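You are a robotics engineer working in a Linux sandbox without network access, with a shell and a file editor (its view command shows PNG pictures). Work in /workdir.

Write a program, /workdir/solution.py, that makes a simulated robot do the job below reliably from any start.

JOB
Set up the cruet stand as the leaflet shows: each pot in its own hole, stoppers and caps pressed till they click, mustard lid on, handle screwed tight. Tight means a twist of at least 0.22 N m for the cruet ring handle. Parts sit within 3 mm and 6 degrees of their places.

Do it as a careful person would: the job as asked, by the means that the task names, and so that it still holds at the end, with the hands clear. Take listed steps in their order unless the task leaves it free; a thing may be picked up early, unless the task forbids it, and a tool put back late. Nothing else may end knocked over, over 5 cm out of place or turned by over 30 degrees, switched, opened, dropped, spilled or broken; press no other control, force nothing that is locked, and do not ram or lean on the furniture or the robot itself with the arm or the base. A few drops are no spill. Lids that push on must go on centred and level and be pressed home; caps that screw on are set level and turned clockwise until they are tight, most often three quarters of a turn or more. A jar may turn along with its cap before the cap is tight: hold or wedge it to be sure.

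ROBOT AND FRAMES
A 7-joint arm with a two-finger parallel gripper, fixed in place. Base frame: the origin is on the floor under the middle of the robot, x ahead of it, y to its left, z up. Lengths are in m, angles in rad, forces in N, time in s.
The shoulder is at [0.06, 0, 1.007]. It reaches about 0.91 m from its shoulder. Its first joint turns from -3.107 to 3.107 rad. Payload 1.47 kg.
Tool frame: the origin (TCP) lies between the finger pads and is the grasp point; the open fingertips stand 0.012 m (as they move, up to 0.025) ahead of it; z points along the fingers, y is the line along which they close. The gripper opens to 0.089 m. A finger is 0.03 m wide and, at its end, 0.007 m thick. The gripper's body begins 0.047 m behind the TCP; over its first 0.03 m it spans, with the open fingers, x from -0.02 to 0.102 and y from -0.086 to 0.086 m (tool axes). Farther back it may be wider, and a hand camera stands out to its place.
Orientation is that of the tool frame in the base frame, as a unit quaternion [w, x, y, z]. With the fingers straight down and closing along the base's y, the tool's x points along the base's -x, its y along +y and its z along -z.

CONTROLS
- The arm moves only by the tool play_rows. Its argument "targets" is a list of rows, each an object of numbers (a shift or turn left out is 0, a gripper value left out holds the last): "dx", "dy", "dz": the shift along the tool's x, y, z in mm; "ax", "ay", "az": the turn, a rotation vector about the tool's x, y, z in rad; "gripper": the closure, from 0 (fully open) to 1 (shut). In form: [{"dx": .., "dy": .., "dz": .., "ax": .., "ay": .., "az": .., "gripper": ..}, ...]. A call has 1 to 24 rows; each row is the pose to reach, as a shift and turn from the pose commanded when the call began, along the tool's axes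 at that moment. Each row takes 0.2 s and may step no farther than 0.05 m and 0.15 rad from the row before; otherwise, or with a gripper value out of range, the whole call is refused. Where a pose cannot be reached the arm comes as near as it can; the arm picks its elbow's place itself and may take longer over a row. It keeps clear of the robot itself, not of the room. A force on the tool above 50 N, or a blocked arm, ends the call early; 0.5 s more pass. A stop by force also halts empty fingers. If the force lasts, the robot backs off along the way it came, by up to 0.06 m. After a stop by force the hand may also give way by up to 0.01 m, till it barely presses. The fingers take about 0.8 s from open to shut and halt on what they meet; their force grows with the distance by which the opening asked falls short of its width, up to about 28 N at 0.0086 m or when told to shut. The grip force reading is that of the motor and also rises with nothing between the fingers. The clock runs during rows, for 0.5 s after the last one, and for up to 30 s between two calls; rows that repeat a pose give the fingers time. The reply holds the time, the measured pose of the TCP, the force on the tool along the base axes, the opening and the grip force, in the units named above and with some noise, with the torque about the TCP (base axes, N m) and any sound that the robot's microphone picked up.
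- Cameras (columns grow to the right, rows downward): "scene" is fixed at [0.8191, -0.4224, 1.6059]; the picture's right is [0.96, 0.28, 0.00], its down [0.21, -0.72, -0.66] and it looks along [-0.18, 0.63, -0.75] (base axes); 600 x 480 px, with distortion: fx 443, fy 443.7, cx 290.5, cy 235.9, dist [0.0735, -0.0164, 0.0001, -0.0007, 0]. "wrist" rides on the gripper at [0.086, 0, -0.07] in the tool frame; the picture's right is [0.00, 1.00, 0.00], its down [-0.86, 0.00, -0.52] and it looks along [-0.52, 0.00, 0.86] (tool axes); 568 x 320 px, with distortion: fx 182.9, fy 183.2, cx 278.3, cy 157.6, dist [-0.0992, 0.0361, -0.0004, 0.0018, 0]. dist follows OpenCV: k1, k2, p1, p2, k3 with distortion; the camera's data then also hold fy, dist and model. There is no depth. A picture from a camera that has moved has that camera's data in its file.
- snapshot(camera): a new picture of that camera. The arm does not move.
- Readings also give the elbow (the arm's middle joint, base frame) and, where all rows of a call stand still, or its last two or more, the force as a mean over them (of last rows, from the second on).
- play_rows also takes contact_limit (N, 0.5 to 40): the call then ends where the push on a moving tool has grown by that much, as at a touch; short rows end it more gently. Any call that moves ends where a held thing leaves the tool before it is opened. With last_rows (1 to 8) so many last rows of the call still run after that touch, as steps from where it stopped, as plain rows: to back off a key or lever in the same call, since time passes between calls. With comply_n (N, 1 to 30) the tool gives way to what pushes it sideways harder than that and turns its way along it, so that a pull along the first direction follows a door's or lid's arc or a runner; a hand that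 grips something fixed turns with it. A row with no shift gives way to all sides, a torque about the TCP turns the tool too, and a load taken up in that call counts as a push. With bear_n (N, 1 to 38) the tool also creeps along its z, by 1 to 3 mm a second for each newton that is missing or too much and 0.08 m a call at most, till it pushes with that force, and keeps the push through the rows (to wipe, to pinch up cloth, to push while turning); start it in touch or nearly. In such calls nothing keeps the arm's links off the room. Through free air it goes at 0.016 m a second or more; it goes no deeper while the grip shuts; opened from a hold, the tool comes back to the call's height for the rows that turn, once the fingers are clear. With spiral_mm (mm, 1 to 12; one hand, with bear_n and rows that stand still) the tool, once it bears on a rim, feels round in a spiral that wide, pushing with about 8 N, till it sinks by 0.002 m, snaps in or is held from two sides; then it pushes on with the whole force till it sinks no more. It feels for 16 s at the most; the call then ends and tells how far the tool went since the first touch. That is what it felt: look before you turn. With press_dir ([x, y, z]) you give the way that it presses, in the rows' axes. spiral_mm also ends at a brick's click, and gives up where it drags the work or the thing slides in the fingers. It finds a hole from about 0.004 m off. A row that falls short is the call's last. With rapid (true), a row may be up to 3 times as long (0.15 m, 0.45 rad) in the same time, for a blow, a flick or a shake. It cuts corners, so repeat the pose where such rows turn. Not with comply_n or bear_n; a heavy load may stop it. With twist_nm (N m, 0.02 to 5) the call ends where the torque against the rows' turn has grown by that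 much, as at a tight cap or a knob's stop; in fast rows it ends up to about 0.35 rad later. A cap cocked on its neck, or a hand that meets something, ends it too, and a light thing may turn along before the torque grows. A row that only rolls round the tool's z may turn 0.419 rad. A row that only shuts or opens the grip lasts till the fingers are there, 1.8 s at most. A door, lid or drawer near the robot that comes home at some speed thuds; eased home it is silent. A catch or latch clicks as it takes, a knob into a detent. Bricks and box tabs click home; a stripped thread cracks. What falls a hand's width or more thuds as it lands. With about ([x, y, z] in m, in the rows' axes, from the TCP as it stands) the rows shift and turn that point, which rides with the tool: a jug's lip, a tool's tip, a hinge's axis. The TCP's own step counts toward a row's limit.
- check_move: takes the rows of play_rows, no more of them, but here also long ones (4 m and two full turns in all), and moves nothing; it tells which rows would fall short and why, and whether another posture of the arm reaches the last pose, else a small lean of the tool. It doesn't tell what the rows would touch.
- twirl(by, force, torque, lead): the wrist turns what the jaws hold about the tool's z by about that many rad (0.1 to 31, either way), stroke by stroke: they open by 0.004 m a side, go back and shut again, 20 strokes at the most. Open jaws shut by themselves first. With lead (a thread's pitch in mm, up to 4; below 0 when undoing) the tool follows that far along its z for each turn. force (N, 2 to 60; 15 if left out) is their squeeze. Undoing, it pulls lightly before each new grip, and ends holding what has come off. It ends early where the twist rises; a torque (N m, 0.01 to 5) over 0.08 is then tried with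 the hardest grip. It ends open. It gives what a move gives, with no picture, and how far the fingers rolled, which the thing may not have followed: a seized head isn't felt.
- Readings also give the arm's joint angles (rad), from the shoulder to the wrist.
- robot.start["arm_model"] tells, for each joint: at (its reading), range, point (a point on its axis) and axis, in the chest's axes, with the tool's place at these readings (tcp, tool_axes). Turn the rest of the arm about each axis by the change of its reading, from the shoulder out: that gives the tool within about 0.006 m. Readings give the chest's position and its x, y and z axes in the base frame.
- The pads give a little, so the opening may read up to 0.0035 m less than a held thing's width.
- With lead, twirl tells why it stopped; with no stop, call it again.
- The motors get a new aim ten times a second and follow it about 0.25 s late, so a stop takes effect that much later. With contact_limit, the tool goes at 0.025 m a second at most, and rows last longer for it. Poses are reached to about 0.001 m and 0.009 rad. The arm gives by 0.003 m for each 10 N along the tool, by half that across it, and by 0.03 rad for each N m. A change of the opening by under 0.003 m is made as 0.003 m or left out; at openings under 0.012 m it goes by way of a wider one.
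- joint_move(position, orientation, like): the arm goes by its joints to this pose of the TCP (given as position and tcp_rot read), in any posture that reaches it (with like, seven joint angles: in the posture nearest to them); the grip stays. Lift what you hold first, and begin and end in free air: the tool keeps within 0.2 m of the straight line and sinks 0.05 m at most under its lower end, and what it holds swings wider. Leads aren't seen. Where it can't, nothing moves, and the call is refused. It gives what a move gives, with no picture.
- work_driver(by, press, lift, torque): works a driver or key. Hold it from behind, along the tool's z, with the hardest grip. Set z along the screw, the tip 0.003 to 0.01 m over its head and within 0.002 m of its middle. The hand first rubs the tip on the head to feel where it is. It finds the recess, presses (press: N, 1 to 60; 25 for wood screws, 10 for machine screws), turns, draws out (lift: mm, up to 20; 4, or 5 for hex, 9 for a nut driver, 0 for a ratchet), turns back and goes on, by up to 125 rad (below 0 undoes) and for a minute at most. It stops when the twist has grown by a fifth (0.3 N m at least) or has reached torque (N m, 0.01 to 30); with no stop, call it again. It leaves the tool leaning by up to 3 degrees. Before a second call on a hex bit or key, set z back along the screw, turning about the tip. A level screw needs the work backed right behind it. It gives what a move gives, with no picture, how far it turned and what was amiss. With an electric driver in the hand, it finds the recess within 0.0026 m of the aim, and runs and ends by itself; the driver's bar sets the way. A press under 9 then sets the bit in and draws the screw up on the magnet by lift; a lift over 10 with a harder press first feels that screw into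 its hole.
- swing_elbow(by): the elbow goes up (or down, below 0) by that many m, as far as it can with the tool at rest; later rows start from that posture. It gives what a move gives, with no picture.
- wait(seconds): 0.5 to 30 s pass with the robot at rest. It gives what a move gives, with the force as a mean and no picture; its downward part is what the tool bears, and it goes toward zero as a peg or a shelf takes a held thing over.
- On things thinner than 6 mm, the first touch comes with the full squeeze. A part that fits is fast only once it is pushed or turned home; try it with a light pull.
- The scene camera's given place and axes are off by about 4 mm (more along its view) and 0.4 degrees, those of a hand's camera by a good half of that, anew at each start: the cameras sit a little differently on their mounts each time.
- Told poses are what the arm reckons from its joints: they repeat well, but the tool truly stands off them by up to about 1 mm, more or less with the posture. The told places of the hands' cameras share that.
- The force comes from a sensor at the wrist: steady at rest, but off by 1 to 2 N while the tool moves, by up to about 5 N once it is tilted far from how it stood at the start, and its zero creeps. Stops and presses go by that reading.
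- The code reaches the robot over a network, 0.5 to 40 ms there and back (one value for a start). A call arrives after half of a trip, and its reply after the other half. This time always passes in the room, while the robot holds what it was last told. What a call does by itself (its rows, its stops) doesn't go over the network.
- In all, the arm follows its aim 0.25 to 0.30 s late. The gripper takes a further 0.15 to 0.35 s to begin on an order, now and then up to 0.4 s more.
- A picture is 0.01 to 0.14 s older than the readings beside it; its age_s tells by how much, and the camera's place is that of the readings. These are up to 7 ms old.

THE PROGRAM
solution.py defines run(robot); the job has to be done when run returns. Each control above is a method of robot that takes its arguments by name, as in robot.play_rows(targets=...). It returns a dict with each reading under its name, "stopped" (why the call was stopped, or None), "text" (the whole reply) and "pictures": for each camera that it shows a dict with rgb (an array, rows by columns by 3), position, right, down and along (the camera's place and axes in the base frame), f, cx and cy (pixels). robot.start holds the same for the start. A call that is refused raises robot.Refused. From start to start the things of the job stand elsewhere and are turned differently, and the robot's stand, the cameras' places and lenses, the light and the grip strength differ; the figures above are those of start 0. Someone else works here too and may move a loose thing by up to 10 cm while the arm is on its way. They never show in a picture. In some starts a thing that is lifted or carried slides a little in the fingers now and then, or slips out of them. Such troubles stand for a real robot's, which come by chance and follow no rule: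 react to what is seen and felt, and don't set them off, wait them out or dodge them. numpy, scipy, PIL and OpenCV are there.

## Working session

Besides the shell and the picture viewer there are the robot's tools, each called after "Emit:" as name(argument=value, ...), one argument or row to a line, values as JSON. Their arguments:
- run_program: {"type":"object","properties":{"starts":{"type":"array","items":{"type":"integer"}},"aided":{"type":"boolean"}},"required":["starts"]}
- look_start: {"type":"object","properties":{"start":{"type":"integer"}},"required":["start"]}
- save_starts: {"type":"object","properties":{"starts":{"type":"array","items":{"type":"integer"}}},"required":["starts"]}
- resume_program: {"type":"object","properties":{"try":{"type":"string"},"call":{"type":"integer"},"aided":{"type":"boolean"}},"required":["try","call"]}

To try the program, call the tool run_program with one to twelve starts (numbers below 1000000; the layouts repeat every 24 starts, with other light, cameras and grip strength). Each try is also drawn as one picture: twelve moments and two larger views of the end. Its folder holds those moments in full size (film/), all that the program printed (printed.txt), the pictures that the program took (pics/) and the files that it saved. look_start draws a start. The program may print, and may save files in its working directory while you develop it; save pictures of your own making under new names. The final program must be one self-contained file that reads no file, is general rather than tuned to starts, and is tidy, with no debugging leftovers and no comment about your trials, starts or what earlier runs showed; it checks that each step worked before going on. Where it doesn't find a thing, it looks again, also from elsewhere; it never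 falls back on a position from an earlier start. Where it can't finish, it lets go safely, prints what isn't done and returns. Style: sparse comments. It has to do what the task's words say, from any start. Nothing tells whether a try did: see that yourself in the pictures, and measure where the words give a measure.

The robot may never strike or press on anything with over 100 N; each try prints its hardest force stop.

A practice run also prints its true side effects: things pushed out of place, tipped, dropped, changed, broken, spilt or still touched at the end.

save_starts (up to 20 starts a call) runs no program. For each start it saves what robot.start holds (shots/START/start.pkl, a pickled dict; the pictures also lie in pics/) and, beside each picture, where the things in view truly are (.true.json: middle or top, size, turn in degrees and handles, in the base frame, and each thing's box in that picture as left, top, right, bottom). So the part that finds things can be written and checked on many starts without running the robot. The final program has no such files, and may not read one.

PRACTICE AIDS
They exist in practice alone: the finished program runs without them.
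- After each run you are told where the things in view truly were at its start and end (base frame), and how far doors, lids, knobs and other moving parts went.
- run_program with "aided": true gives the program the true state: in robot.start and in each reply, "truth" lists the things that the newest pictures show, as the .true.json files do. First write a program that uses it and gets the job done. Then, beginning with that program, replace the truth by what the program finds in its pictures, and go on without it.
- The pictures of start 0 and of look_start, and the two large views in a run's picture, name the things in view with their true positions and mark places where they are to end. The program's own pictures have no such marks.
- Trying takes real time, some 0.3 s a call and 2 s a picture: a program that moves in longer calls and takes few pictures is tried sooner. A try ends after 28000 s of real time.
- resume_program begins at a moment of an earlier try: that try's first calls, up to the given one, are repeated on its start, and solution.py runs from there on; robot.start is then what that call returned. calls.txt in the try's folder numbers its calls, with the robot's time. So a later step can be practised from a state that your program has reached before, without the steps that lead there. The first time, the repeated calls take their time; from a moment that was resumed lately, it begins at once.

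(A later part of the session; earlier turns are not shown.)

```bash
cd /workdir/dev; cat train.py; cat mk3.py; cat mine.py; cat devlog.py; cat stub.txt
```

```text
import os,sys
os.environ['OPENBLAS_NUM_THREADS']='1'; os.environ['OMP_NUM_THREADS']='1'
import numpy as np,cv2,glob,pickle,time,multiprocessing as mp
from scipy.linalg.blas import sgemm
cv2.setNumThreads(0)
NC=15; CH=(32,48,64,80); F=np.float32
def shapes():
    L=[(3,3,12,CH[0]),(3,3,CH[0],CH[0])]
    for a,b in zip(CH,CH[1:]): L+=[(4*a,b),(3,3,b,b),(3,3,b,b)]
    for a,b in list(zip(CH,CH[1:]))[::-1]: L+=[(b,4*a),(3,3,a,a)]
    return L+[(3,3,CH[0],CH[0]),(CH[0],4*(NC+1))]
def views(flat):
    out=[];i=0
    for s in shapes():
        n=int(np.prod(s)); out.append((flat[i:i+n].reshape(s),flat[i+n:i+n+s[-1]])); i+=n+s[-1]
    return out
NP=sum(int(np.prod(s))+s[-1] for s in shapes())
def fold(x):
    n,h,w,c=x.shape; return x.reshape(n,h//2,2,w//2,2,c).transpose(0,1,3,2,4,5).reshape(n,h//2,w//2,4*c)
def unfold(x):
    n,h,w,c=x.shape; return x.reshape(n,h,w,2,2,c//4).transpose(0,1,3,2,4,5).reshape(n,2*h,2*w,c//4)
def padflat(x):
    n,h,w,c=x.shape; m=w+2; P=np.zeros((n*(h+1)*(w+1)+2*m,c),F); P[m:-m].reshape(n,h+1,w+1,c)[:,:h,:w]=x; return P
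def shiftconv(P,W,shape,flip=False):
    n,h,w,_=shape; m=w+2; M=len(P)-2*m; out=np.empty((M,W.shape[2 if flip else 3]),F)
    for k in range(9):
        i,j=divmod(k,3); o=((i-1)*(w+1)+j-1)*(-1 if flip else 1)+m
        sgemm(1.0,W[i,j].T,P[o:o+M].T,beta=float(k>0),c=out.T,overwrite_c=1,trans_a=flip)
    return out.reshape(n,h+1,w+1,-1)[:,:h,:w]
class Tape:
    def __init__(s,W,G): s.W,s.G,s.i,s.saved=W,G,0,[]
    def conv(s,x):
        w,b=s.W[s.i]; s.i+=1; P=padflat(x); y=shiftconv(P,w,x.shape)+b; np.maximum(y,0,out=y); s.saved.append((P,y)); return y
    def mix(s,x):
        w,b=s.W[s.i]; s.i+=1; s.saved.append(x); y=x.reshape(-1,x.shape[-1])@w; y+=b; return y.reshape(x.shape[:3]+(-1,))
    def bconv(s,g,need=True):
        s.i-=1; w,b=s.W[s.i]; gw,gb=s.G[s.i]; P,y=s.saved.pop(); D=padflat(g*(y>0)); wd=g.shape[2]; m=wd+2; M=len(P)-2*m; d=D[m:-m]
        gb+=np.ones(M,F)@d
        for k in range(9):
            i,j=divmod(k,3); o=(i-1)*(wd+1)+j-1+m; gw[i,j]+=P[o:o+M].T@d
        if need: return shiftconv(D,w,g.shape,True)
    def bmix(s,g):
        s.i-=1; w,b=s.W[s.i]; gw,gb=s.G[s.i]; x=s.saved.pop(); d=g.reshape(-1,g.shape[-1]); gw+=x.reshape(len(d),-1).T@d; gb+=np.ones(len(d),F)@d
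        return (d@w.T).reshape(x.shape)
def step(W,G,x,lab,wt):
    """lab: (n,h/2,w/2,4,9) sub-pixel ids, wt: (n,h/2,w/2,4)"""
    t=Tape(W,G); x=t.conv(t.conv(fold(x))); sk=[]
    for _ in range(3): sk.append(x); x=t.mix(fold(x)); x=x+t.conv(t.conv(x))
    while sk: x=unfold(t.mix(x))+sk.pop(); x=x+t.conv(x)
    y=t.mix(t.conv(x)); shp=y.shape; y=np.ascontiguousarray(y.reshape(-1,NC+1).T); lab=lab.reshape(-1,9); wt=wt.ravel(); N=len(wt)
    z=y[:NC]; z-=z.max(0); np.maximum(z,-40,out=z); np.exp(z,out=z); z/=z.sum(0); y[NC]=0.5+0.5*np.tanh(y[NC]/2)
    ar=np.arange(N); c=np.minimum(lab[:,4]&31,NC-1); loss=float(wt@-np.log(z[c,ar]+1e-7))
    mixed=np.nonzero((lab!=lab[:,4:5]).any(1)&(wt>0))[0]; pure=np.ones(N,F); pure[mixed]=0
    z[c,ar]-=pure; y[NC]-=pure*(lab[:,4]>=32)
    for k in range(9): l=lab[mixed,k]; z[l&31,mixed]-=1/9; y[NC,mixed]-=(l>=32)/9
    sq=float((y[:,mixed]**2).sum()); y*=wt; y[np.abs(y)<1e-9]=0
    g=t.bconv(t.bmix(np.ascontiguousarray(y.T).reshape(shp)))
    for _ in range(3): g=g+t.bconv(g); sk.append(g); g=t.bmix(fold(g))
    for _ in range(3): g=g+t.bconv(t.bconv(g)); g=unfold(t.bmix(g))+sk.pop()
    t.bconv(t.bconv(g),False)
    return np.array([loss,wt.sum(),sq,len(mixed)])
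PICK=np.array([0,.3,.3,1.2,1.2,1.5,1,1.2,1.2,1.2,1.6,.9,.9,1.6,1.8])
BAL=np.array([0,.3,.3,1,1,2.2,1,1.6,1,1.3,1.4,.8,.8,1.7,1.5])
def index(files):
    try: C=pickle.load(open('/workdir/nets/index.pkl','rb'))
    except OSError: C={}
    for f in files:
        key=(f,os.path.getmtime(f))
        if key not in C: ids=cv2.imread(f[:-4]+'.lab.png',0)[1::3,1::3]; C[key]=np.bincount(np.where(ids==255,0,ids&31).ravel(),minlength=NC)
    pickle.dump(C,open('/workdir/nets/index.pkl','wb')); N=np.array([C[f,os.path.getmtime(f)] for f in files]); P=np.minimum(N,2500)**.8*(N>40)
    return P/P.sum(0)
class D: stamp=None
def reload():
    stamp=os.path.getmtime('/workdir/nets/set.pkl')
    if stamp!=D.stamp: D.stamp=stamp; D.files,D.index,D.hard,D.hardp=pickle.load(open('/workdir/nets/set.pkl','rb'))
def prepare():
    files=sorted(f for f in glob.glob('/workdir/data/*.png') if not f.endswith('.lab.png') and os.path.exists(f[:-4]+'.lab.png')); P=index(files)
    P*=np.array([1+1.5*(int(f.split('/')[-1][:3]) in LYING) for f in files])[:,None]; P/=P.sum(0)
    H=pickle.load(open('/workdir/nets/hard.pkl','rb')); p=np.array([min(h[3],300)**.8*(2 if h[4]>4 else 1)*(.3 if max(h[4],h[5])<5 else 1) for h in H])
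    pickle.dump((files,np.cumsum(P,0),[h[:3] for h in H],np.cumsum(p)/p.sum()),open('/workdir/nets/set.tmp','wb')); os.replace('/workdir/nets/set.tmp','/workdir/nets/set.pkl'); print(len(files),'pictures',len(H),'hard')
LYING=(26,)
def crops(rng,CROP,per=4):
    h=(CROP-1)/2
    while True:
        focus=rng.choice(NC,p=BAL/BAL.sum()); f=D.files[np.searchsorted(D.index[:,focus],rng.random()*.999999)]; hard=rng.random()<.6
        if hard: f,hu,hv=D.hard[np.searchsorted(D.hardp,rng.random()*.999999)]
        im=cv2.imread(f); big=cv2.imread(f[:-4]+'.lab.png',0); ids=big[1::3,1::3]; H,Wd=ids.shape
        cls=np.where(ids==255,0,ids&31).astype(np.uint8); cnt=np.bincount(cls.ravel(),minlength=NC); pr=PICK*np.minimum(1,cnt/150)*(1+(cnt>900)*.6)+1e-6; pr[focus]+=1.5*pr.sum()
        for j in range(2 if hard else per):
            if hard and j==0: cu,cv=hu+rng.uniform(-25,25),hv+rng.uniform(-25,25)
            elif rng.random()<.8 and pr.max()>.01:
                v,u=np.nonzero(cls==rng.choice(NC,p=pr/pr.sum()))
                if not len(v): continue
                k=rng.integers(len(v)); cu,cv=u[k]+rng.uniform(-22,22),v[k]+rng.uniform(-22,22)
            else: cu,cv=rng.uniform(0,Wd),rng.uniform(0,H)
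            if rng.random()<.35:
                sc=np.exp(rng.uniform(-.5,.25)); a=rng.uniform(0,6.3); M=sc*np.array([[np.cos(a),-np.sin(a)],[np.sin(a),np.cos(a)]]); o=np.array([cu,cv])-M@[h,h]
                x=cv2.warpAffine(im,np.c_[M,o],(CROP,CROP),flags=cv2.INTER_CUBIC|cv2.WARP_INVERSE_MAP,borderMode=cv2.BORDER_REFLECT)
                l=cv2.warpAffine(big,np.c_[M,3*o+1-M@[1,1]],(3*CROP,3*CROP),flags=cv2.INTER_NEAREST|cv2.WARP_INVERSE_MAP,borderValue=255)
            else:
                u0,v0=int(np.clip(cu-h,0,Wd-CROP)),int(np.clip(cv-h,0,H-CROP)); x=im[v0:v0+CROP,u0:u0+CROP]; l=big[3*v0:3*(v0+CROP),3*u0:3*(u0+CROP)]
                if rng.random()<.5: x,l=x[:,::-1],l[:,::-1]
                if rng.random()<.6: k=rng.integers(4); x,l=np.rot90(x,k),np.rot90(l,k)
            x=np.ascontiguousarray(x).astype(F); l=np.ascontiguousarray(l)
            if rng.random()<.35: x=cv2.GaussianBlur(x,(0,0),rng.uniform(.3,.9))
            elif rng.random()<.15: x=np.maximum(x+(x-cv2.GaussianBlur(x,(0,0),1))*rng.uniform(0,.8),0)
            sat=np.exp(rng.normal(0,.12)); M=np.diag(np.exp(rng.normal(0,.05,3)+rng.normal(0,.035)*np.array([1,0,-1])+rng.normal(0,.17)))@(sat*np.eye(3)+(1-sat)/3)
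            x=np.maximum(cv2.transform(x,M),0)
            if rng.random()<.25: x*=np.exp(cv2.resize((rng.normal(0,.15,(3,3,1))+rng.normal(0,.06,(3,3,1))*[1,0,-.7]).astype(F),(CROP,CROP),interpolation=cv2.INTER_CUBIC))
            x=128*(x/128)**F(np.exp(rng.normal(0,.09)))
            if rng.random()<.5: x+=rng.standard_normal((CROP,CROP,3 if rng.random()<.5 else 1),F)*F(rng.uniform(0,4))
            x=np.sqrt(np.clip(x,0,255))/3-F(3.3)
            c=np.ascontiguousarray(l[1::3,1::3]); ign=cv2.dilate(l,np.ones((3,3),np.uint8))[1::3,1::3]==255
            p=np.where((c==255)|((c&31)<3),0,c).astype(np.uint8); k=np.ones((5,5),np.uint8); near=cv2.dilate(p,k)!=cv2.erode(p,k)
            wt=np.where(ign,0,np.where(near,4,np.where((p&31)>4,2,1))).astype(F)
            yield x,fold(l.reshape(CROP,3,CROP,3).transpose(0,2,1,3).reshape(1,CROP,CROP,9))[0],fold(wt[None,...,None])[0]
def work(me,nw,flat,grads,bar,steps,lr0,out):
    rng=np.random.default_rng(int(time.time())+me); reload(); srcs=[crops(rng,96),crops(rng,144)]; bufs=[[next(s) for _ in range(n)] for s,n in zip(srcs,(200,80))]
    W=views(flat); G=views(grads[me]); m=np.zeros(NP,F); v=np.zeros(NP,F); m2=np.zeros(NP,F); st=0; t0=time.time(); decay=np.zeros(NP,F)
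    for w,b in views(decay): w[:]=0.03
    for it in range(1,steps+1):
        grads[me]=0
        if it%200==0: reload()
        for j in range(8//nw):
            B=[]; big=int(j%4==3); src,buf=srcs[big],bufs[big]
            for _ in range(2-big): k=rng.integers(len(buf)); B.append(buf[k]); buf[k]=next(src)
            st=st+step(W,G,*map(np.stack,zip(*B)))
        bar.wait(); g=grads.sum(0)/F(16*96*96); bar.wait()
        n=np.sqrt(g@g); ref=n if it==1 else .98*ref+.02*min(n,3*ref); g*=F(min(1,2*ref/n))
        m+=F(.1)*(g-m); v+=F(.01)*(g*g-v); lr=lr0*min(1,it/200)*min(1,(1.005-it/steps)/.6)
        upd=(m/F(1-.9**it))/(np.sqrt(v/F(1-.99**it))+F(1e-8)); m2+=F(.05)*(g-m2)
        for (u,_),(n_,_) in list(zip(views(upd),views(F(.95)*m2+F(.05)*g)))[:-1]:
            X=n_.reshape(-1,n_.shape[-1]); tr=X.shape[0]>X.shape[1]; X=X.T if tr else X; X=X/(np.linalg.norm(X)+F(1e-12))
            for _ in range(5): A=X@X.T; X=F(3.4445)*X+(F(-4.775)*A+F(2.0315)*(A@A))@X
            u[:]=((X.T if tr else X)*F(.25*np.sqrt(X.shape[1]))).reshape(u.shape)
        flat-=F(lr)*(upd+decay*flat)
        if me==0 and (it%1000==0 or it==steps):
            print(it,'loss %.4f edge %.4f'%(st[0]/st[1],st[2]/st[3]),'%.0fs'%(time.time()-t0),flush=True); st=0
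            pickle.dump([(w.copy(),b.copy()) for w,b in W],open(out+'.tmp','wb')); os.replace(out+'.tmp',out)
if __name__=='__main__' and len(sys.argv)==1: prepare()
elif __name__=='__main__':
    out,steps,lr0,nw=sys.argv[1],int(sys.argv[2]),float(sys.argv[3]),int(sys.argv[4]); rng=np.random.default_rng(0)
    flat=np.zeros(NP,F)
    for k,(w,b) in enumerate(views(flat)): w[:]=rng.normal(0,np.sqrt((1.3 if w.ndim==4 else .6)/np.prod(w.shape[:-1])),w.shape)
    if len(sys.argv)>5:
        for k,((w,b),(w0,b0)) in enumerate(zip(views(flat),pickle.load(open(sys.argv[5],'rb')))):
            gi,go=(4 if k in(2,5,8) else 1),(4 if k in(11,13,15) else 1); sh=lambda a:a.reshape(-1,gi,a.shape[-2]//gi,go,a.shape[-1]//go); A,A0=sh(w),sh(w0)
            A*=.5; A[...,:A0.shape[-1]]=0; A[:,:,:A0.shape[2],:,:A0.shape[-1]]=A0; b.reshape(go,-1)[:,:A0.shape[-1]]=b0.reshape(go,-1)
    print(NP,'params',flush=True)
    grads=np.frombuffer(mp.RawArray('f',nw*NP),F).reshape(nw,NP); bar=mp.Barrier(nw)
    P=[mp.Process(target=work,args=(i,nw,flat,grads,bar,steps,lr0,out)) for i in range(nw)]
    [p.start() for p in P]; [p.join() for p in P]
# labels for full runs: mk3.py NET MODE RUN...   (MODE 0: priors only for held parts, 1: refit them by the net)
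from label import *
from p5_fit import *
from mk2 import oriented,useful
import glob,sys,time,shutil,os
net=Segmenter(pickle.load(open(sys.argv[1],'rb'))); MODE=int(sys.argv[2]); BIG=('rack','rails','leaflet')
def build(S):
    inst=[]
    for i,s in enumerate(S):
        s['heldrec']=None; recs=[(NAMES[t['name']],t) for t in s['truth'] if t['name'] in NAMES]
        if s['held']:
            c=[t for k,t in recs if k==s['held']]; m=Thing(s['held'],s['T']@s['hold']).middle
            if c and min(norm(m-t['centre']) for t in c)<.03: s['heldrec']=min(c,key=lambda t:norm(m-t['centre']))
        for k,t in recs:
            if t is s['heldrec']: continue
            for e in inst[::-1]:
                if e['k']==k and np.abs(np.subtract(e['t']['centre'],t['centre'])).max()<(.0011 if k in BIG else .0005) and abs(e['t']['tilt']-t['tilt'])<2 and (k in TURNED or abs((e['t']['yaw']-t['yaw']+180)%360-180)<(1.5 if k in BIG else .5)): e['seen'].append(i); break
            else: inst.append(dict(k=k,t=t,seen=[i]))
    for e in inst:
        t=e['t']; e['th'],e['ok']=truth_thing(e['k'],t); e['T0']=e['th'].T; e['idx']=[]
    for i,s in enumerate(S):
        s['here'],s['maybe']=[],[]
        for k in {e['k'] for e in inst}:
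            n=(2 if k in('cap','stopper') else 1)-(s['held']==k); C=[e for e in inst if e['k']==k]; gap=lambda e:min(abs(j-i) for j in e['seen'])
            far=lambda e,L:all(norm(np.subtract(e['t']['centre'],o['t']['centre']))>.012 for o in L)
            here=[e for e in C if i in e['seen']]
            for e in sorted(C,key=gap):
                if len(here)>=n or not far(e,here): continue
                same=[j for o in C if not far(o,[e]) for j in o['seen']]; a,b=min(same),max(same)
                rivals=[o for o in C if far(o,[e]+here) and any((b<j if i>b else j<a) for j in o['seen'])]
                if a<=i<=b or (not rivals or k in BIG) and not any(S[j]['held']==k for j in range(min(i,b),max(i,a))): here.append(e)
            if len(here)<n:
                for side in(-1,1):
                    L=sorted([e for e in C if far(e,here) and any((j-i)*side>0 for j in e['seen'])],key=lambda e:min(abs(j-i) for j in e['seen'] if (j-i)*side>0))
                    s['maybe']+=L[:n-len(here)]
            s['here']+=here
            for e in here: e['idx'].append(i)
    return inst
def ghost(th): return (Thing('blob',frame(p=th.middle)),KINDS[th.kind].bound+.003) if KINDS[th.kind].bound<.1 else (th,.006)
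for r in sys.argv[3:]:
    S=pickle.load(open(r+'/shots.pkl','rb')); name=r.split('/')[-1]; t0=time.time(); mount=S[-1]['mount'].copy()
    V=[View(s,net(s['rgb'][:ROWS]),s['T'],s['width'],mount) for s in S]; I=build(S)
    for v in V if os.environ.get('POOL') else ():
        for fam in (('mustard','lid'),('salt','pepper','cap','sleeve','handle')):
            m=np.minimum(sum(v.maps[k].astype(int) for k in fam),255).astype(np.uint8); v.maps.update({k:m for k in fam})
    for s,v in zip(S,V): v.carried=[Thing(s['held'],s['T']@s['hold'])] if s['held'] else []
    oth=lambda e:[o['th'] for o in S[e['seen'][len(e['seen'])//2]]['here'] if o['k']!=e['k']]
    def edges(e,n=8):
        lee=([4e-4,4e-4,2e-4,.002,.002,.006] if e['k']!='leaflet' else [1e-3]*3+[.01]*3) if e['ok'] and e['k']!='handle' else [4e-4]*3+([.03]*3 if 3<e['t']['tilt']<88 else [.01]*3)
        E=Edges(e['th'],useful(e['th'],V,e['seen'],n*(2 if e['k'] in('foot','gallery') else 1)),oth(e),np.array(lee),most=60); E.anchor=e['T0']; return E
    def some(L): return [E for E in (edges(e) for e in L if useful(e['th'],V,e['seen'],1)) if len(E.own)]
    for sc in ((6,4,3),(2,1.5,1.2)): fit(some([e for e in I if e['ok'] and e['k']!='leaflet' and len(e['seen'])>4]),sc,mount)
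    msg=[]
    for e in I:
        if not e['ok']:
            k=e['th'].kind; views=useful(e['th'],V,e['seen'],8); H=oriented(k,e['t'])
            if e['t']['tilt']<=2 and k!='gallery': e['th']=truth_thing(k,dict(e['t'],tilt=0))[0]; e['T0']=e['th'].T; e['ok']=True; continue
            if not H or not views: msg.append(f'NONE {k}'); continue
            P=Patch(H[0],views,oth(e),40); sc=np.array([P.agreement(h) for h in H]); b=H[sc.argmax()]
            e['th']=b; e['T0']=b.T; e['ok']=sc.max()>.45 or e['t']['tilt']>85 and len(H)<3; msg.append('%s/%d %.2f'%(k,e['t']['tilt'],sc.max()))
    Es=some([e for e in I if e['ok'] and (MODE or len(e['seen'])>4)])
    for j in range(0,len(Es),20): fit(Es[j:j+20],(3,2,1.5,1.2))
    med=np.median(np.abs(np.concatenate([E.miss for E in Es]))); holds=[]
    for i,(s,v) in enumerate(zip(S,V)):
        v.told=v.T; v.mount=np.eye(4); ths=[e['th'] for e in s['here'] if e['ok']]
        Es=[E for E in (Edges(Thing(t.kind,t.T),[v],[o for o in ths if o is not t],np.full(6,1e-6),most=40) for t in ths if t.kind!='leaflet' and v.project(t.skin(12))[1].any()) if len(E.own)]
        if Es: fit(Es,(3,2,1.5,1.2),v.mount,slack=[5e-4]*3+[.0015]*3)
        s['tool']=v.T@inv(mount)@inv(camera_pose(s))@s['T']; s['cam']=v.T
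        if s['heldrec']:
            p=apply(inv(s['tool']),np.array(s['heldrec']['centre'])); h=Thing(s['held'],s['hold'])
            if s['held']=='gallery': p=p+h.T[:3,1]*MM
            a=(s['tool']@s['hold'])[2,2]; s['good']=abs(np.degrees(np.arccos(np.clip(a,-1,1)))-s['heldrec']['tilt'])<2.5 or s['held']=='sleeve' and abs(np.degrees(np.arccos(np.clip(-a,-1,1)))-s['heldrec']['tilt'])<2.5
            if holds and holds[-1]['idx'][-1]==i-1 and holds[-1]['k']==s['held'] and norm(holds[-1]["p"][-1]-p)<.0028: holds[-1]['idx'].append(i); holds[-1]['p'].append(p)
            else: holds.append(dict(k=s['held'],idx=[i],p=[p]))
    ys=[np.mean(h['p'],0)[1] for h in holds if h['k']!='gallery']; y0=np.median(ys) if ys else 0
    for h in holds:
        T=S[h['idx'][0]]['hold']; p=np.mean(h['p'],0); p[1]=y0+(p[1]-y0)*(h['k']=='gallery'); h['T']=shifted(T,p-Thing(h['k'],T).middle)
        if MODE:
            views=[]
            for i in h['idx']: w=View(S[i],V[i].maps,np.eye(4),S[i]['width'],np.eye(4)); w.told=inv(S[i]['tool'])@S[i]['cam']; views.append(w)
            th=refine(Thing(h['k'],h['T']),views,[],np.array([6e-4,4e-4,6e-4,.005,.015,.005])); h['moved']=(th.middle-p)/MM; h['T']=th.T
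        for i in h['idx']: S[i]['inhand']=h['T']
    print(name,len(S),np.round(mount[:3,3]*1e3,1),np.round(rotvec(mount[:3,:3])*1e3,1),'med %.2f y0 %.1f sd %.1f'%(med,y0/MM,np.std(ys)/MM),*msg,flush=True)
    for i,(s,v) in enumerate(zip(S,V)):
        L=[(e['th'],0) if e['ok'] else ghost(e['th']) for e in s['here']]+[ghost(e['th']) for e in s['maybe']]
        L+=[(Thing(k,T),.03 if k=='leaflet' else .005) for k,T,_ in S[-1]['things'] if k in BIG and not any(e['k']==k for e in s['here'])]
        if 'inhand' in s: th=Thing(s['held'],s['tool']@s['inhand']); L.append((th,0) if s['good'] else (th,.006))
        elif s['held']: L.append((Thing(s['held'],s['T']@s['hold']),.005))
        f=f'../data/{name}_{i:03d}'; cv2.imwrite(f+'.png',s['rgb'][:ROWS]); cv2.imwrite(f+'.lab.png',render(v,L,s['rgb']))
    pickle.dump(dict(mount=mount,holds=holds,tools=[s['tool'] for s in S],cams=[s['cam'] for s in S],I=[dict(k=e['k'],T=e['th'].T,t=e['t'],idx=e['idx'],ok=e['ok']) for e in I]),open(r+'/fitted.pkl','wb')); print(' %.0fs'%(time.time()-t0),flush=True)
# mine.py NET [GLOB]: where the net is wrong -> nets/hard.pkl
import os,sys
os.environ['OPENBLAS_NUM_THREADS']='1'
from p4_view import *
import glob,multiprocessing as mp
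cv2.setNumThreads(0)
net=Segmenter(pickle.load(open(sys.argv[1],'rb')))
def one(f):
    im=cv2.imread(f); ids=cv2.imread(f[:-4]+'.lab.png',0)[1::3,1::3]; m=net(im)
    S=np.stack([m[c] for c in CLASSES[:-1]]).astype(np.int16); S=np.concatenate([255-S.sum(0,keepdims=True),S]); pred=S.argmax(0).astype(np.uint8)
    lab=np.where(ids==255,255,ids&31).astype(np.uint8); k=np.ones((3,3),np.uint8); inner=(cv2.dilate(lab,k)==cv2.erode(lab,k))&(lab!=255)
    C=np.bincount(lab[inner].astype(int)*15+pred[inner],minlength=225).reshape(15,15)
    bad=inner&(pred!=lab)&((pred>2)|(lab>2)); n,cc,st,cen=cv2.connectedComponentsWithStats(bad.astype(np.uint8)); out=[]
    for i in range(1,n):
        if st[i,4]>=12:
            w=cc==i; out.append((f,*cen[i],st[i,4],np.bincount(lab[w]).argmax(),np.bincount(pred[w]).argmax()))
    return C,out
if __name__=='__main__':
    files=sorted(f for f in glob.glob('/workdir/data/'+(sys.argv[2] if len(sys.argv)>2 else '*')+'.png') if not f.endswith('.lab.png') and os.path.exists(f[:-4]+'.lab.png'))
    with mp.Pool(2) as P: R=P.map(one,files,20)
    C=sum(r[0] for r in R); H=[h for r in R for h in r[1]]; pickle.dump(H,open('/workdir/nets/hard.pkl' if len(sys.argv)<3 else '/tmp/hard.pkl','wb')); N=('bg',)+CLASSES[:-1]
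    print(len(files),'pictures',len(H),'blobs')
    for i in range(3,15):
        print('%8s recall %.3f prec %.3f'%(N[i],C[i,i]/C[i].sum(),C[i,i]/C[:,i].sum()),'| taken for',*['%s %.3f'%(N[j],C[i,j]/C[i].sum()) for j in np.argsort(-C[i])[1:4]],'| false',*['%s %.3f'%(N[j],C[j,i]/C[:,i].sum()) for j in np.argsort(-C[:,i])[1:3]])
import os,sys,time,pickle,numpy as np
np.set_printoptions(precision=3,suppress=True,linewidth=220)
_f=None
NAMES={'cruet stand foot':'foot','cruet spacer sleeve':'sleeve','cruet gallery plate':'gallery','stoneware oil cruet':'oil','stoneware vinegar cruet':'vinegar','china salt pot':'salt','china pepper pot':'pepper','stoneware mustard pot':'mustard','mustard pot lid':'lid','cruet stopper':'stopper','shaker cap':'cap','cruet ring handle':'handle','cruet gallery board':'rails','cruet pot board':'rack','cruet stand leaflet':'leaflet'}
class _D: truth=[]; seen={}; shots=[]; job=None; calls=0; bad=0
class Abort(BaseException): pass
LIMITS=[16,2400]
def log(*a):
    global _f
    if _f is None: _f=open('log.txt','a',buffering=1) if '/runs/' in os.getcwd() else sys.stdout
    print(*a,file=_f)
    if a and isinstance(a[0],str) and a[0] in('TROUBLE','SEEK'):
        _D.bad+=1
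        if _D.bad>LIMITS[0]: raise Abort('too many troubles')
def log_reply(name,args,r):
    _D.calls+=1
    extra=[l[:110] for l in r['text'].split('\n') if not l.startswith(('clock','position','tcp_rot','ft_force','moment','gripper_w','grasp_f','joint','elbow','chest','mean'))]
    a={k:v for k,v in args.items() if k not in('targets','position','orientation','like','press_dir')}
    if 'targets' in args: a['n']=len(args['targets']); a['to']=[round(v,3 if k[0] in 'ag' else 1) for k,v in args['targets'][-1].items()]
    if 'like' in args:
        d=np.abs(np.array(args['like'])-r['joint angles']).max()
        if d>0.1: a['offlike']=round(d,2)
    log('    .',_D.calls,r['clock'],name,a,r['position'],r['ft_force'],r['gripper_width'],*extra)
    if r['clock']>LIMITS[1]: raise Abort('too long')
def dev_weights():
    return pickle.load(open('/workdir/nets/current.pkl','rb'))
def dev_start(job):
    _D.job=job; robot=job.arm.robot
    class Tap:
        start=robot.start; Refused=robot.Refused
        def __getattr__(s,n): return getattr(robot,n)
        def snapshot(s,**k):
            r=robot.snapshot(**k); _D.truth=r.get('truth') or []; _D.calls+=1; new={}
            for t in _D.truth:
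                if t['name'] in NAMES: new.setdefault(NAMES[t['name']],[]).append(t)
            for k,v in new.items(): _D.seen[k]=v if len(v)==2 or k not in('cap','stopper') else v+[t for t in _D.seen.get(k,[]) if np.abs(np.subtract(t['centre'],v[0]['centre'])).max()>.015][:1]
            return r
    job.arm.robot=Tap()
def log_view(eyes,picture,view):
    a=eyes.arm
    _D.shots.append(dict(picture,T=view.tool,q=a.q,width=a.width,truth=_D.truth,call=_D.calls,mount=eyes.mount.copy(),held=a.held and a.held.kind,hold=a.hold,things=[(t.kind,t.T,t.placed) for t in eyes.things if t is not a.held]))
    log('    . %d picture #%d'%(_D.calls,len(_D.shots)-1))
    if len(_D.shots)%25==0: dev_save()
def dev_save():
    if '/runs/' in os.getcwd(): pickle.dump(_D.shots,open('shots.pkl','wb'))
def dev_end(job): dev_save(); log('END, cpu %.0f'%time.process_time())
def log_error(th):
    c=_D.seen.get(th.kind)
    if not c: return ''
    m=th.middle-(th.T[:3,1]*.001 if th.kind=='gallery' else 0)
    t=min(c,key=lambda t:np.abs(m-t['centre']).max()); tilt=np.degrees(np.arccos(np.clip(th.axis[2],-1,1)))
    s='ERR %s tilt %.0f/%d'%(np.round((m-t['centre'])*1e3,1),tilt,t['tilt'])
    if th.kind in('foot','gallery','rack','rails','leaflet'): s+=' yaw %.1f'%((np.degrees(np.arctan2(th.T[1,0],th.T[0,0]))-t['yaw']+180)%360-180)
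    return s
def log_things(eyes,tag):
    if tag=='done': return
    for t in eyes.things: log('  ',tag,t.kind,t.middle,log_error(t))
def _lean(h): return np.degrees(np.arctan2(h[0,2],-h[2,2]))
def log_way(tag,w): log('  %s lean %.0f tilt %.0f hold %s opening %.0f away %s j7 %.1f'%(tag,_lean(w.hold),np.degrees(np.arccos(min(1,-w.T[2,2]))),w.hold[:3,3]*1e3,w.opening*1e3,w.away.round(1),w.q[6]))
def log_held(eyes): log('  hold',eyes.arm.hold[:3,3]*1e3,'lean %.1f'%_lean(eyes.arm.hold))
def log_hold(eyes,view,firm,slid,ag):
    I=np.linalg.inv(view.tool); now=type(firm)(firm.kind,view.tool@eyes.arm.hold); d=lambda t:'%s %.1f'%(((t.middle-now.middle)@view.tool[:3,:3]*1e3).round(1),_lean(I@t.T)-_lean(eyes.arm.hold))
    log('  in hand firm %.2f'%ag[0],d(firm),'slid %.2f'%ag[1],d(slid),'prior',log_error(now))
def log_trace(e):
    import traceback
    return 'BUG '+traceback.format_exc() if isinstance(e,(ValueError,IndexError)) else ''
import sys
sys.path.insert(0, '/workdir/dev')
import p8_job, devlog

def run(robot):
    try: p8_job.run(robot)
    except devlog.Abort as why: print('ABORT', why)
```

```bash
cd /workdir/dev; export OPENBLAS_NUM_THREADS=1; nohup python3 mk3.py ../nets/n9.pkl 1 ../runs/029_start340 ../runs/029_start341 ../runs/029_start342 ../runs/029_start344 ../runs/029_start345 ../runs/029_start347 ../runs/029_start349 ../runs/029_start355 ../runs/029_start356 > /tmp/l2.txt 2>&1 &
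cd /workdir/dev; cat p4_view.py p5_fit.py
```

```text
from p3_arm import *  # DEV


# ---------------------------------------------------------------- pictures

ROWS = 288  # below this row the wrist camera sees only the palm


def fold(x):
    h, w, c = x.shape
    return x.reshape(h // 2, 2, w // 2, 2, c).transpose(0, 2, 1, 3, 4).reshape(h // 2, w // 2, 4 * c)


def unfold(x):
    h, w, c = x.shape
    return x.reshape(h, w, 2, 2, c // 4).transpose(0, 2, 1, 3, 4).reshape(2 * h, 2 * w, c // 4)


class Segmenter:
    """A small U-Net that gives, for each pixel, the share that each class covers."""

    def __init__(self, weights=None):
        if weights is None and 'WEIGHTS' not in globals():  # DEV
            weights = dev_weights()  # DEV
        if weights is None:
            stored = np.load(io.BytesIO(base64.b85decode(WEIGHTS)))
            weights = [(stored[f'w{i}'] * stored[f's{i}'], stored[f'b{i}']) for i in range(len(stored) // 3)]
        self.weights = weights

    def __call__(self, rgb):
        layers = iter(self.weights)

        def mix(x):
            w, b = next(layers)
            return x @ w + b

        def conv(x):
            (w, b), (rows, cols, _), padded = next(layers), x.shape, np.pad(x, ((1, 1), (1, 1), (0, 0)))
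            return np.maximum(b + sum(padded[i:i + rows, j:j + cols] @ w[i, j] for i in range(3) for j in range(3)), 0)

        cols = rgb.shape[1]
        x = np.pad(rgb, ((0, 0), (0, -cols % 16), (0, 0)), 'edge').astype(np.float32)
        x = conv(conv(fold(np.sqrt(x) / 3 - 3.3)))
        skips = []
        for _ in range(3):
            skips.append(x)
            x = mix(fold(x))
            x = x + conv(conv(x))
        while skips:
            x = unfold(mix(x)) + skips.pop()
            x = x + conv(x)
        x = unfold(mix(conv(x)))[:, :cols]
        shares = np.exp(x[..., :-1] - x[..., :-1].max(-1, keepdims=True))
        shares = np.dstack([shares[..., 1:] / shares.sum(-1, keepdims=True), 0.5 + 0.5 * np.tanh(x[..., -1] / 2)])
        return dict(zip(CLASSES, np.ascontiguousarray(np.moveaxis(np.round(255 * shares).astype(np.uint8), -1, 0))))


def camera_pose(picture):
    return frame(rot(rotvec(np.array([picture['right'], picture['down'], picture['along']]).T)), picture['position'])


class View:
    """A wrist picture, segmented, with the camera's place."""

    def __init__(self, picture, maps, tool, width, mount):
        self.told = camera_pose(picture)
        self.lens = np.array([[picture['f'], 0, picture['cx']], [0, picture['fy'], picture['cy']], [0, 0, 1]])
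        self.dist, self.size = np.array(picture['dist'], float), (ROWS, picture['rgb'].shape[1])
        self.maps, self.tool, self.width, self.mount = maps, tool, width, mount
        self.outlines, self.carried = {}, []

    @property
    def T(self):
        return self.told @ self.mount

    def project(self, points):
        """Pixels of the points, and which of them lie in the picture."""
        p = apply(inv(self.T), points)
        z = np.maximum(p[..., 2], 0.4 * norm(p))
        x, y = p[..., 0] / z, p[..., 1] / z
        (k1, k2, p1, p2, k3), r2 = self.dist, x * x + y * y
        scale = 1 + r2 * (k1 + r2 * (k2 + r2 * k3)) + 2 * (p1 * y + p2 * x)
        uv = np.stack([x * scale + p2 * r2, y * scale + p1 * r2], -1) * self.lens.diagonal()[:2] + self.lens[:2, 2]
        return uv, (z == p[..., 2]) & (uv >= 0).all(-1) & (uv <= np.array(self.size[::-1]) - 1).all(-1)

    def rays(self, uv):
        """Directions of the pixels in the camera's frame."""
        if not len(uv):
            return np.zeros((0, 3))
        xy = cv2.undistortPointsIter(uv[:, None].astype(float), self.lens, self.dist, None, None, (1, 20, 0))[:, 0]
        return unit(np.c_[xy, np.ones(len(xy))])

    @cached_property
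    def open(self):
        """The pixels that the fingers leave free."""
        mask = np.ones(self.size, np.uint8)
        w, t = self.width / 2 / MM, tip_depth(self.width) / MM
        slabs = (((15.5, w, w + 7.5, t + 0.5), (15.5, w, w + 7.5, t - 39)),
                 ((11, w + 6, w + 14, t - 7), (11, w + 4, w + 16, t - 38)),
                 ((14, w + 2, w + 19, t - 38), (14, w + 2, w + 23, t - 55)),
                 ((13, w + 6, w + 25, t - 48), (13, 30, max(w + 38, 62), -58)),
                 ((14, w + 2, w + 16, t - 44), (14, 8, 32, -55)))
        for slab, side in itertools.product(slabs, (-1, 1)):
            corners = [(s * x, side * y, z) for x, y0, y1, z in slab for s in (-1, 1) for y in (y0, y1)]
            uv = self.project(apply(self.tool, np.array(corners) * MM))[0]
            cv2.fillConvexPoly(mask, cv2.convexHull(np.round(uv).astype(np.int32)), 0)
        return cv2.erode(mask, np.ones((3, 3))).astype(bool)

    def share(self, name, uv, inside=True):
        """The class's share at the pixels, and which of them can be seen."""
        u, v = np.moveaxis(np.clip(np.round(uv).astype(int), 0, np.array(self.size[::-1]) - 1), -1, 0)
        return self.maps[name][v, u] / 255, inside & self.open[v, u]

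    def outline(self, name):
        """Rays through the class's borders, to a fraction of a pixel, and how sharp the border is there."""
        if name not in self.outlines:
            m = self.maps[name].astype(np.float32) / 255 - 0.5
            points, sharpness = [], []
            for step in ((0, 1), (1, 0)):
                a, b = m[:m.shape[0] - step[0], :m.shape[1] - step[1]], m[step[0]:, step[1]:]
                v, u = np.nonzero((a * b < 0) & self.open[step[0]:, step[1]:])
                a, b = a[v, u], b[v, u]
                points.append(np.c_[u, v] + (a / (a - b))[:, None] * step[::-1])
                sharpness.append(np.abs(a - b))
            self.outlines[name] = self.rays(np.vstack(points)), np.concatenate(sharpness)
        return self.outlines[name]
from p4_view import *  # DEV


# ---------------------------------------------------------------- finding things in pictures

PIXEL = 1 / 183
FREE = np.array([0.03, 0.03, 0.03, 1.0, 1.0, 1.0])  # how far a pose may stray: x, y, z and the three turns
FLAT = np.array([0.03, 0.03, 1e-5, 1e-4, 1e-4, 1.0])
LEVEL = np.array([0.03, 0.03, 5e-4, 1e-4, 1e-4, 1.0])
STILL = np.array([3e-4, 3e-4, 1e-5, 1e-4, 1e-4, 0.002])
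SNUG = np.array([0.001, 0.001, 3e-4, 1e-4, 1e-4, 1.0])
FLIP = frame(rot([np.pi, 0, 0]))


def nearest(thing, origins, rays, limit=np.inf, rounds=3):
    """How far along each ray it passes closest to the thing, and how close."""
    half, rows = KINDS[thing.kind].bound, np.arange(len(rays))
    t, limit = ((thing.middle - origins) * rays).sum(-1), np.reshape(limit, (-1, 1))
    for count in [int(9 + half / 0.004) if half < 0.15 else 25] + [7] * rounds:
        ts = np.clip(t[:, None] + np.linspace(-half, half, count), 0.02, limit)
        d = thing.distance(origins[..., None, :] + rays[:, None] * ts[..., None])
        k = d.argmin(1)
        t, half = ts[rows, k], 2 * half / (count - 1)
    return t, d[rows, k]


def on_marks(thing, origins, rays):
    """The same for the edges of the thing's marks, with the way out of the mark."""
    x, y, z, radius, facing = np.array(KINDS[thing.kind].marks).T
    towards = (rays @ thing.axis)[:, None]
    centres = apply(thing.T, np.c_[x, y, z] * MM) - origins[..., None, :]
    t = (centres @ thing.axis) / np.where(np.abs(towards) < 1e-3, 1e-3, towards)
    off = rays[:, None] * t[..., None] - centres
    d = np.where((towards * facing < -0.12) & (t > 0), norm(off) - radius * MM, 1.0)
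    rows, k = np.arange(len(rays)), d.argmin(1)
    out = unit(off[rows, k])
    out = out - thing.axis * (out * rays).sum(-1, keepdims=True) / np.where(np.abs(towards) < 0.1, 1, towards)
    return np.maximum(t[rows, k], 0.02), d[rows, k] / norm(out), unit(out)


def passes(thing, origin, rays, margin):
    to = thing.middle - origin
    return (rays @ to > 0) & (norm(np.cross(rays, to)) < KINDS[thing.kind].bound + margin) | (norm(to) < KINDS[thing.kind].bound)


def hidden(origin, rays, t, others):
    covered = np.zeros(len(rays), bool)
    for other in others:
        near = passes(other, origin, rays, 0.003) & ~covered
        if other.kind not in BOARDS and near.any():
            along, d = nearest(other, origin, rays[near], t[near] - 4 * MM, 1)
            covered[near] = d < 0.5 * MM + along * PIXEL
    return covered


class Edges:
    """The rays along a thing's outline and marks in some views, and the pose that it is expected near."""

    def __init__(self, thing, views, others, leeway=FREE, axes=np.eye(3), most=150):
        self.thing, self.views, self.leeway, self.axes, self.anchor = thing, views, leeway, axes, thing.T
        found = [np.zeros((0, 6))]
        for (i, view), mark in itertools.product(enumerate(views), range(1 + bool(KINDS[thing.kind].marks))):
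            own, sharpness = view.outline('mark' if mark else thing.label)
            origin, rays = view.T[:3, 3], own @ view.T[:3, :3].T
            keep = np.flatnonzero(passes(thing, origin, rays, 0.008))
            keep = keep[np.linspace(0, len(keep) - 1, min(len(keep), most)).astype(int)]
            if len(keep):
                t = (on_marks if mark else nearest)(thing, origin, rays[keep])[0]
                keep = keep[~hidden(origin, rays[keep], t, others + view.carried)]
                weight = np.minimum(sharpness[keep] / 0.5, 1) ** 2 * min(1, 30 / (len(keep) + 1))
                found.append(np.c_[own[keep], weight, np.tile([i, mark], (len(keep), 1))])
        found = np.vstack(found)
        self.own, self.weight, self.index, self.mark = found[:, :3], found[:, 3], found[:, 4].astype(int), found[:, 5] > 0

    def equations(self, scale):
        """Weighted misses in pixels, and how they change with the thing's pose and with the camera's mount."""
        cameras = np.array([view.T for view in self.views])[self.index]
        R, origins = cameras[:, :3, :3], cameras[:, :3, 3]
        rays = (R @ self.own[..., None])[..., 0]
        thing, mark = self.thing, self.mark
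        t, d, out = np.zeros(len(rays)), np.zeros(len(rays)), np.zeros_like(rays)
        t[~mark], d[~mark] = nearest(thing, origins[~mark], rays[~mark])
        out[~mark] = slope(thing.distance, (origins + rays * t[:, None])[~mark])
        if mark.any():
            t[mark], d[mark], out[mark] = on_marks(thing, origins[mark], rays[mark])
        out -= rays * (out * rays).sum(-1, keepdims=True)
        self.miss = d / (t * PIXEL)
        root = np.sqrt(self.weight) * (norm(out) > 0.25) / (1 + (self.miss / scale) ** 2) / 0.4
        out, arm = unit(out) * (root / (t * PIXEL))[:, None], rays * t[:, None]
        by_pose = -np.hstack([out @ self.axes, np.cross(origins + arm - thing.middle, out) @ self.axes])
        by_mount = np.hstack([(v[:, None] @ R)[:, 0] for v in (out, np.cross(arm, out))])
        return self.miss * root, by_pose, by_mount

    def strayed(self):
        anchor = Thing(self.thing.kind, self.anchor)
        return np.r_[(self.thing.middle - anchor.middle) @ self.axes, rotvec((self.thing.T @ inv(anchor.T))[:3, :3]) @ self.axes]

    def shift(self, step):
        middle, axis, turn = self.thing.middle, self.thing.axis, self.axes @ step[3:]
        R = rot(turn - axis * (axis @ turn) * (self.thing.kind in TURNED))
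        self.thing.T = frame(R, middle + self.axes @ step[:3] - R @ middle) @ self.thing.T


def fit(edges, scales=(6, 4, 3, 2, 1.5, 1.2, 1.2), mount=None, slack=(0.004,) * 3 + (0.006,) * 3):
    """Moves the things, and the camera's mount if given, till their outlines match."""
    prior = np.concatenate([e.leeway for e in edges] + [[1e-7] * 6 if mount is None else slack]) ** -2.0
    for scale in scales:
        off = np.zeros(6) if mount is None else np.r_[mount[:3, 3], rotvec(mount[:3, :3])]
        H, g = np.diag(prior), prior * np.concatenate([e.strayed() for e in edges] + [off])
        for i, e in enumerate(edges):
            miss, by_pose, by_mount = e.equations(scale)
            J, own = np.hstack([by_pose, by_mount]), np.r_[6 * i:6 * i + 6, -6:0]
            H[np.ix_(own, own)] += J.T @ J
            g[own] += J.T @ miss
        damping = np.tile([0.004] * 3 + [0.12] * 3, len(edges) + 1) ** -2.0
        step = -np.linalg.solve(H + np.diag(damping), g).reshape(-1, 6)
        for e, own in zip(edges, step):
            e.shift(own * (1.3 if scale > 1.5 else 1))
        if mount is not None:
            mount[:] = mount @ frame(rot(step[-1, 3:]), step[-1, :3])


class Patch:
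    """Pixels round a thing in some views, to tell how well a pose explains them."""

    def __init__(self, thing, views, others, across=30):
        self.parts, bound = [], KINDS[thing.kind].bound
        shell = thing.middle + bound * unit(np.array(list(itertools.product((-1, 0, 1), repeat=3)), float))
        for view in views:
            uv = np.clip(view.project(shell)[0], 0, np.array(view.size[::-1]) - 1)
            low, high = uv.min(0), uv.max(0)
            step = max(1, np.sqrt(np.prod(high - low)) / across)
            uv = np.round(np.mgrid[low[0]:high[0]:step, low[1]:high[1]:step].reshape(2, -1).T)
            (share, free), marks = view.share(thing.label, uv), view.share('mark', uv)[0]
            origin, rays = view.T[:3, 3], view.rays(uv) @ view.T[:3, :3].T
            free &= passes(thing, origin, rays, 0)
            if free.any():
                t = nearest(thing, origin, rays[free], rounds=1)[0]
                free[free] = (share[free] > 0.5) | ~hidden(origin, rays[free], t, others + view.carried)
            self.parts.append((origin, rays[free], share[free], (marks * share)[free]))

    def overlaps(self, thing):
        """For each view the area that model and picture share, and the area that either covers."""
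        sums = np.zeros((len(self.parts), 2))
        for total, (origin, rays, share, marks) in zip(sums, self.parts):
            if len(rays):
                layers = [(nearest(thing, origin, rays, rounds=2), share, 1)]
                if KINDS[thing.kind].marks:
                    layers.append((on_marks(thing, origin, rays), marks, 1.5))
                for (t, d, *_), seen, weight in layers:
                    model = np.clip(0.5 - d / (t * PIXEL), 0, 1)
                    total += weight * np.array([np.minimum(model, seen).sum(), np.maximum(model, seen).sum()])
        return sums

    def agreement(self, thing):
        shared, either = self.overlaps(thing).sum(0)
        return shared / (either + 3)


class Votes:
    """A grid over the table that tells where the views agree on a class."""
    CELL = 0.01

    def __init__(self, views, centre, half, height):
        self.corner = np.r_[centre[:2] - half, TABLE + self.CELL / 2]
        counts = np.round(np.array([2 * half, 2 * half, height]) / self.CELL).astype(int)
        cells = self.corner + self.CELL * np.moveaxis(np.indices(counts), 0, -1)
        self.views, self.pixels = views, []
        for view in views:
            uv, inside = view.project(cells)
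            u, v = np.moveaxis(np.round(uv * inside[..., None]).astype(np.int32), -1, 0)
            self.pixels.append((v * view.size[1] + u, inside & view.open[v, u] & (off_axis(cells) > BODY)))

    def of(self, label):
        total, count, best = 0, 0, 0
        for view, (pixel, free) in zip(self.views, self.pixels):
            share = view.maps[label].ravel()[pixel] * free / np.float32(255)
            total, count, best = total + share, count + free, np.maximum(best, share)
        return (total - best) / np.maximum(count - 1, 1).astype(np.float32) * (count > 1)

    def spots(self, kind, most, lift=0.0):
        """Likely poses: big things level and that far above the table, parts upright at any height."""
        size, votes = KINDS[kind], self.of(Thing(kind, None).label)
        if size.bound < 0.1:
            score, yaws = ndimage.gaussian_filter(votes, size.bound / 2.2 / self.CELL, mode='constant'), None
        else:
            skin = Thing(kind, frame(p=UP * lift)).skin(260)
            padded, (nx, ny, nz) = np.pad(np.moveaxis(votes, 2, 0), ((0, 0), (25, 25), (25, 25))), votes.shape
            yaws = np.arange(0, 360, 7.5) * DEG
            cells = np.round(apply(turn_z(yaws), skin) / self.CELL + [25, 25, -0.45]).astype(int)
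            score = np.dstack([sum(padded[min(k, nz - 1), i:i + nx, j:j + ny] for i, j, k in c) for c in cells]) / len(skin)
        found = []
        while len(found) < most and score.max() > 0.04:
            i, j, k = np.unravel_index(score.argmax(), score.shape)
            p = self.corner + self.CELL * np.array([i, j, k])
            if yaws is None:
                found.append(frame(p=p - UP * size.height / 2))
            else:
                found.append(frame(rot(UP * yaws[k]), [p[0], p[1], TABLE + lift]))
            r = int(np.ceil(size.radius * (1.3 if yaws is None else 0.9) / self.CELL))
            score[max(i - r, 0):i + r + 1, max(j - r, 0):j + r + 1] = 0
        return found


def about_middle(kind, T, turns):
    centre = frame(p=UP * KINDS[kind].height / 2)
    return T @ centre @ turns @ inv(centre)


def guesses(kind, T):
    """Poses about the same middle from which to start fitting."""
    if KINDS[kind].bound > 0.1:
        return T @ turn_z(np.arange(0, 360, 30 if kind == 'leaflet' else 90) * DEG)
    lying = turn_z(np.arange(8) * 45 * DEG) @ frame(rot([90 * DEG, 0, 0]))
    ends = turn_z(np.arange(3) * 60 * DEG) if kind == 'handle' else np.array([np.eye(4), FLIP])
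    upright = frame(p=Thing(kind, T).middle - UP * KINDS[kind].height / 2)
    return np.concatenate([[T], about_middle(kind, upright, np.concatenate([ends, lying]))])


def leeway_of(kind):
    if kind == 'gallery':
        return np.array([0.03, 0.03, 0.01, 0.15, 0.15, 1.0])
    return FLAT if KINDS[kind].bound > 0.1 else FREE


def refine(thing, views, others, leeway=None, scales=(3, 2, 1.5, 1.2, 1.2), **options):
    fit([Edges(thing, views, others, leeway_of(thing.kind) if leeway is None else leeway, **options)], scales)
    return thing


def slide_to_cover(thing, views, others):
    """Fits a sheet by the area that it covers; its outline alone would draw it toward the camera."""
    def slid(by):
        return Thing(thing.kind, thing.T @ frame(rot(UP * by[2]), [by[0], by[1], 0]))

    patch, simplex = Patch(thing, views, others), np.vstack([np.zeros(3), np.diag([0.03, 0.03, 0.15])])
    best = optimize.minimize(lambda by: -patch.agreement(slid(by)), simplex[0], method='Nelder-Mead',
                             options={'initial_simplex': simplex, 'maxfev': 70})
    thing.T = slid(best.x).T


def standing(thing, way, height):
    """The thing stood on one end, with that end at the height."""
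    R = swing(thing.axis, way * UP) @ thing.T[:3, :3]
    return Thing(thing.kind, frame(R, [*thing.middle[:2], height + KINDS[thing.kind].height * (way < 0)]))


def unlikely(thing, others, views):
    """A penalty for reaching into the table or a board, or for hanging in the air."""
    slack = min(0.02 * min(norm(view.T[:3, 3] - thing.middle) for view in views), 0.008)
    points = thing.skin(120)
    ground = np.c_[points[:, :2], np.full(len(points), TABLE + 0.004)]
    for board in others:
        if board.kind in BOARDS:
            ground[board.distance(ground) < -0.0035, 2] = TABLE + 0.012
    sunk, afloat = (ground - points)[:, 2].max() - 0.004, clearance(as_balls(points), others)
    return np.clip((max(sunk, afloat * (thing.kind != 'gallery')) / slack - 1) * 0.12, 0, 0.3)


def identify(kind, T, views, others, seat=None):
    """The pose near T that best explains the views, how well it does, and its lead over quite different poses."""
    tries = [Thing(kind, guess) for guess in guesses(kind, T)]
    patch = Patch(tries[0], views, others)
    edges = Edges(tries[0], views, others, leeway_of(kind), most=40)
    for thing in tries:
        edges.thing, edges.anchor = thing, thing.T
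        fit([edges], (10, 6, 4, 3, 2, 2))
    tries = [refine(thing, views, others, most=80) for thing in sorted(tries, key=patch.agreement)[-3:]]
    best, small = max(tries, key=patch.agreement), KINDS[kind].bound < 0.1
    if small:
        tries.append(refine(Thing(kind, about_middle(kind, best.T, FLIP)), views, others, most=80))
        floor = floor_under(best.middle, others)
        tries += [refine(standing(best, way, floor), views, others, LEVEL, most=80) for way in (1, -1)]
        if seat is not None and norm(seat - best.middle) < 0.08:
            tries.append(refine(Thing(kind, frame(standing(best, 1, 0).T[:3, :3], seat)), views, others, SNUG, most=80))
    patch = Patch(best, views, others, 45)
    scores = np.array([patch.agreement(thing) - unlikely(thing, others, views) for thing in tries])
    scores[4:] += 0.02
    scores[6:] += 0.15 * (1 - scores.max())
    best = tries[scores.argmax()]
    turn = np.array([angle_between(*(t.axis if small else t.T[:3, 0] for t in (thing, best))) for thing in tries])
    rivals = scores[(turn > 50 * DEG) & ((turn < 130 * DEG) | (kind != 'sleeve'))]
    return best, scores.max(), scores.max() - rivals.max(initial=0)


def presence(view, thing, others):
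    """How much of the thing the view should show, and how much of that it does show."""
    points, origin = thing.skin(60), view.T[:3, 3]
    share, free = view.share(thing.label, *view.project(points))
    if free.any():
        sight = points[free] - origin
        free[free] = ~hidden(origin, unit(sight), norm(sight), others + view.carried)
    return free.mean(), share[free].sum() / max(free.sum(), 1)
```

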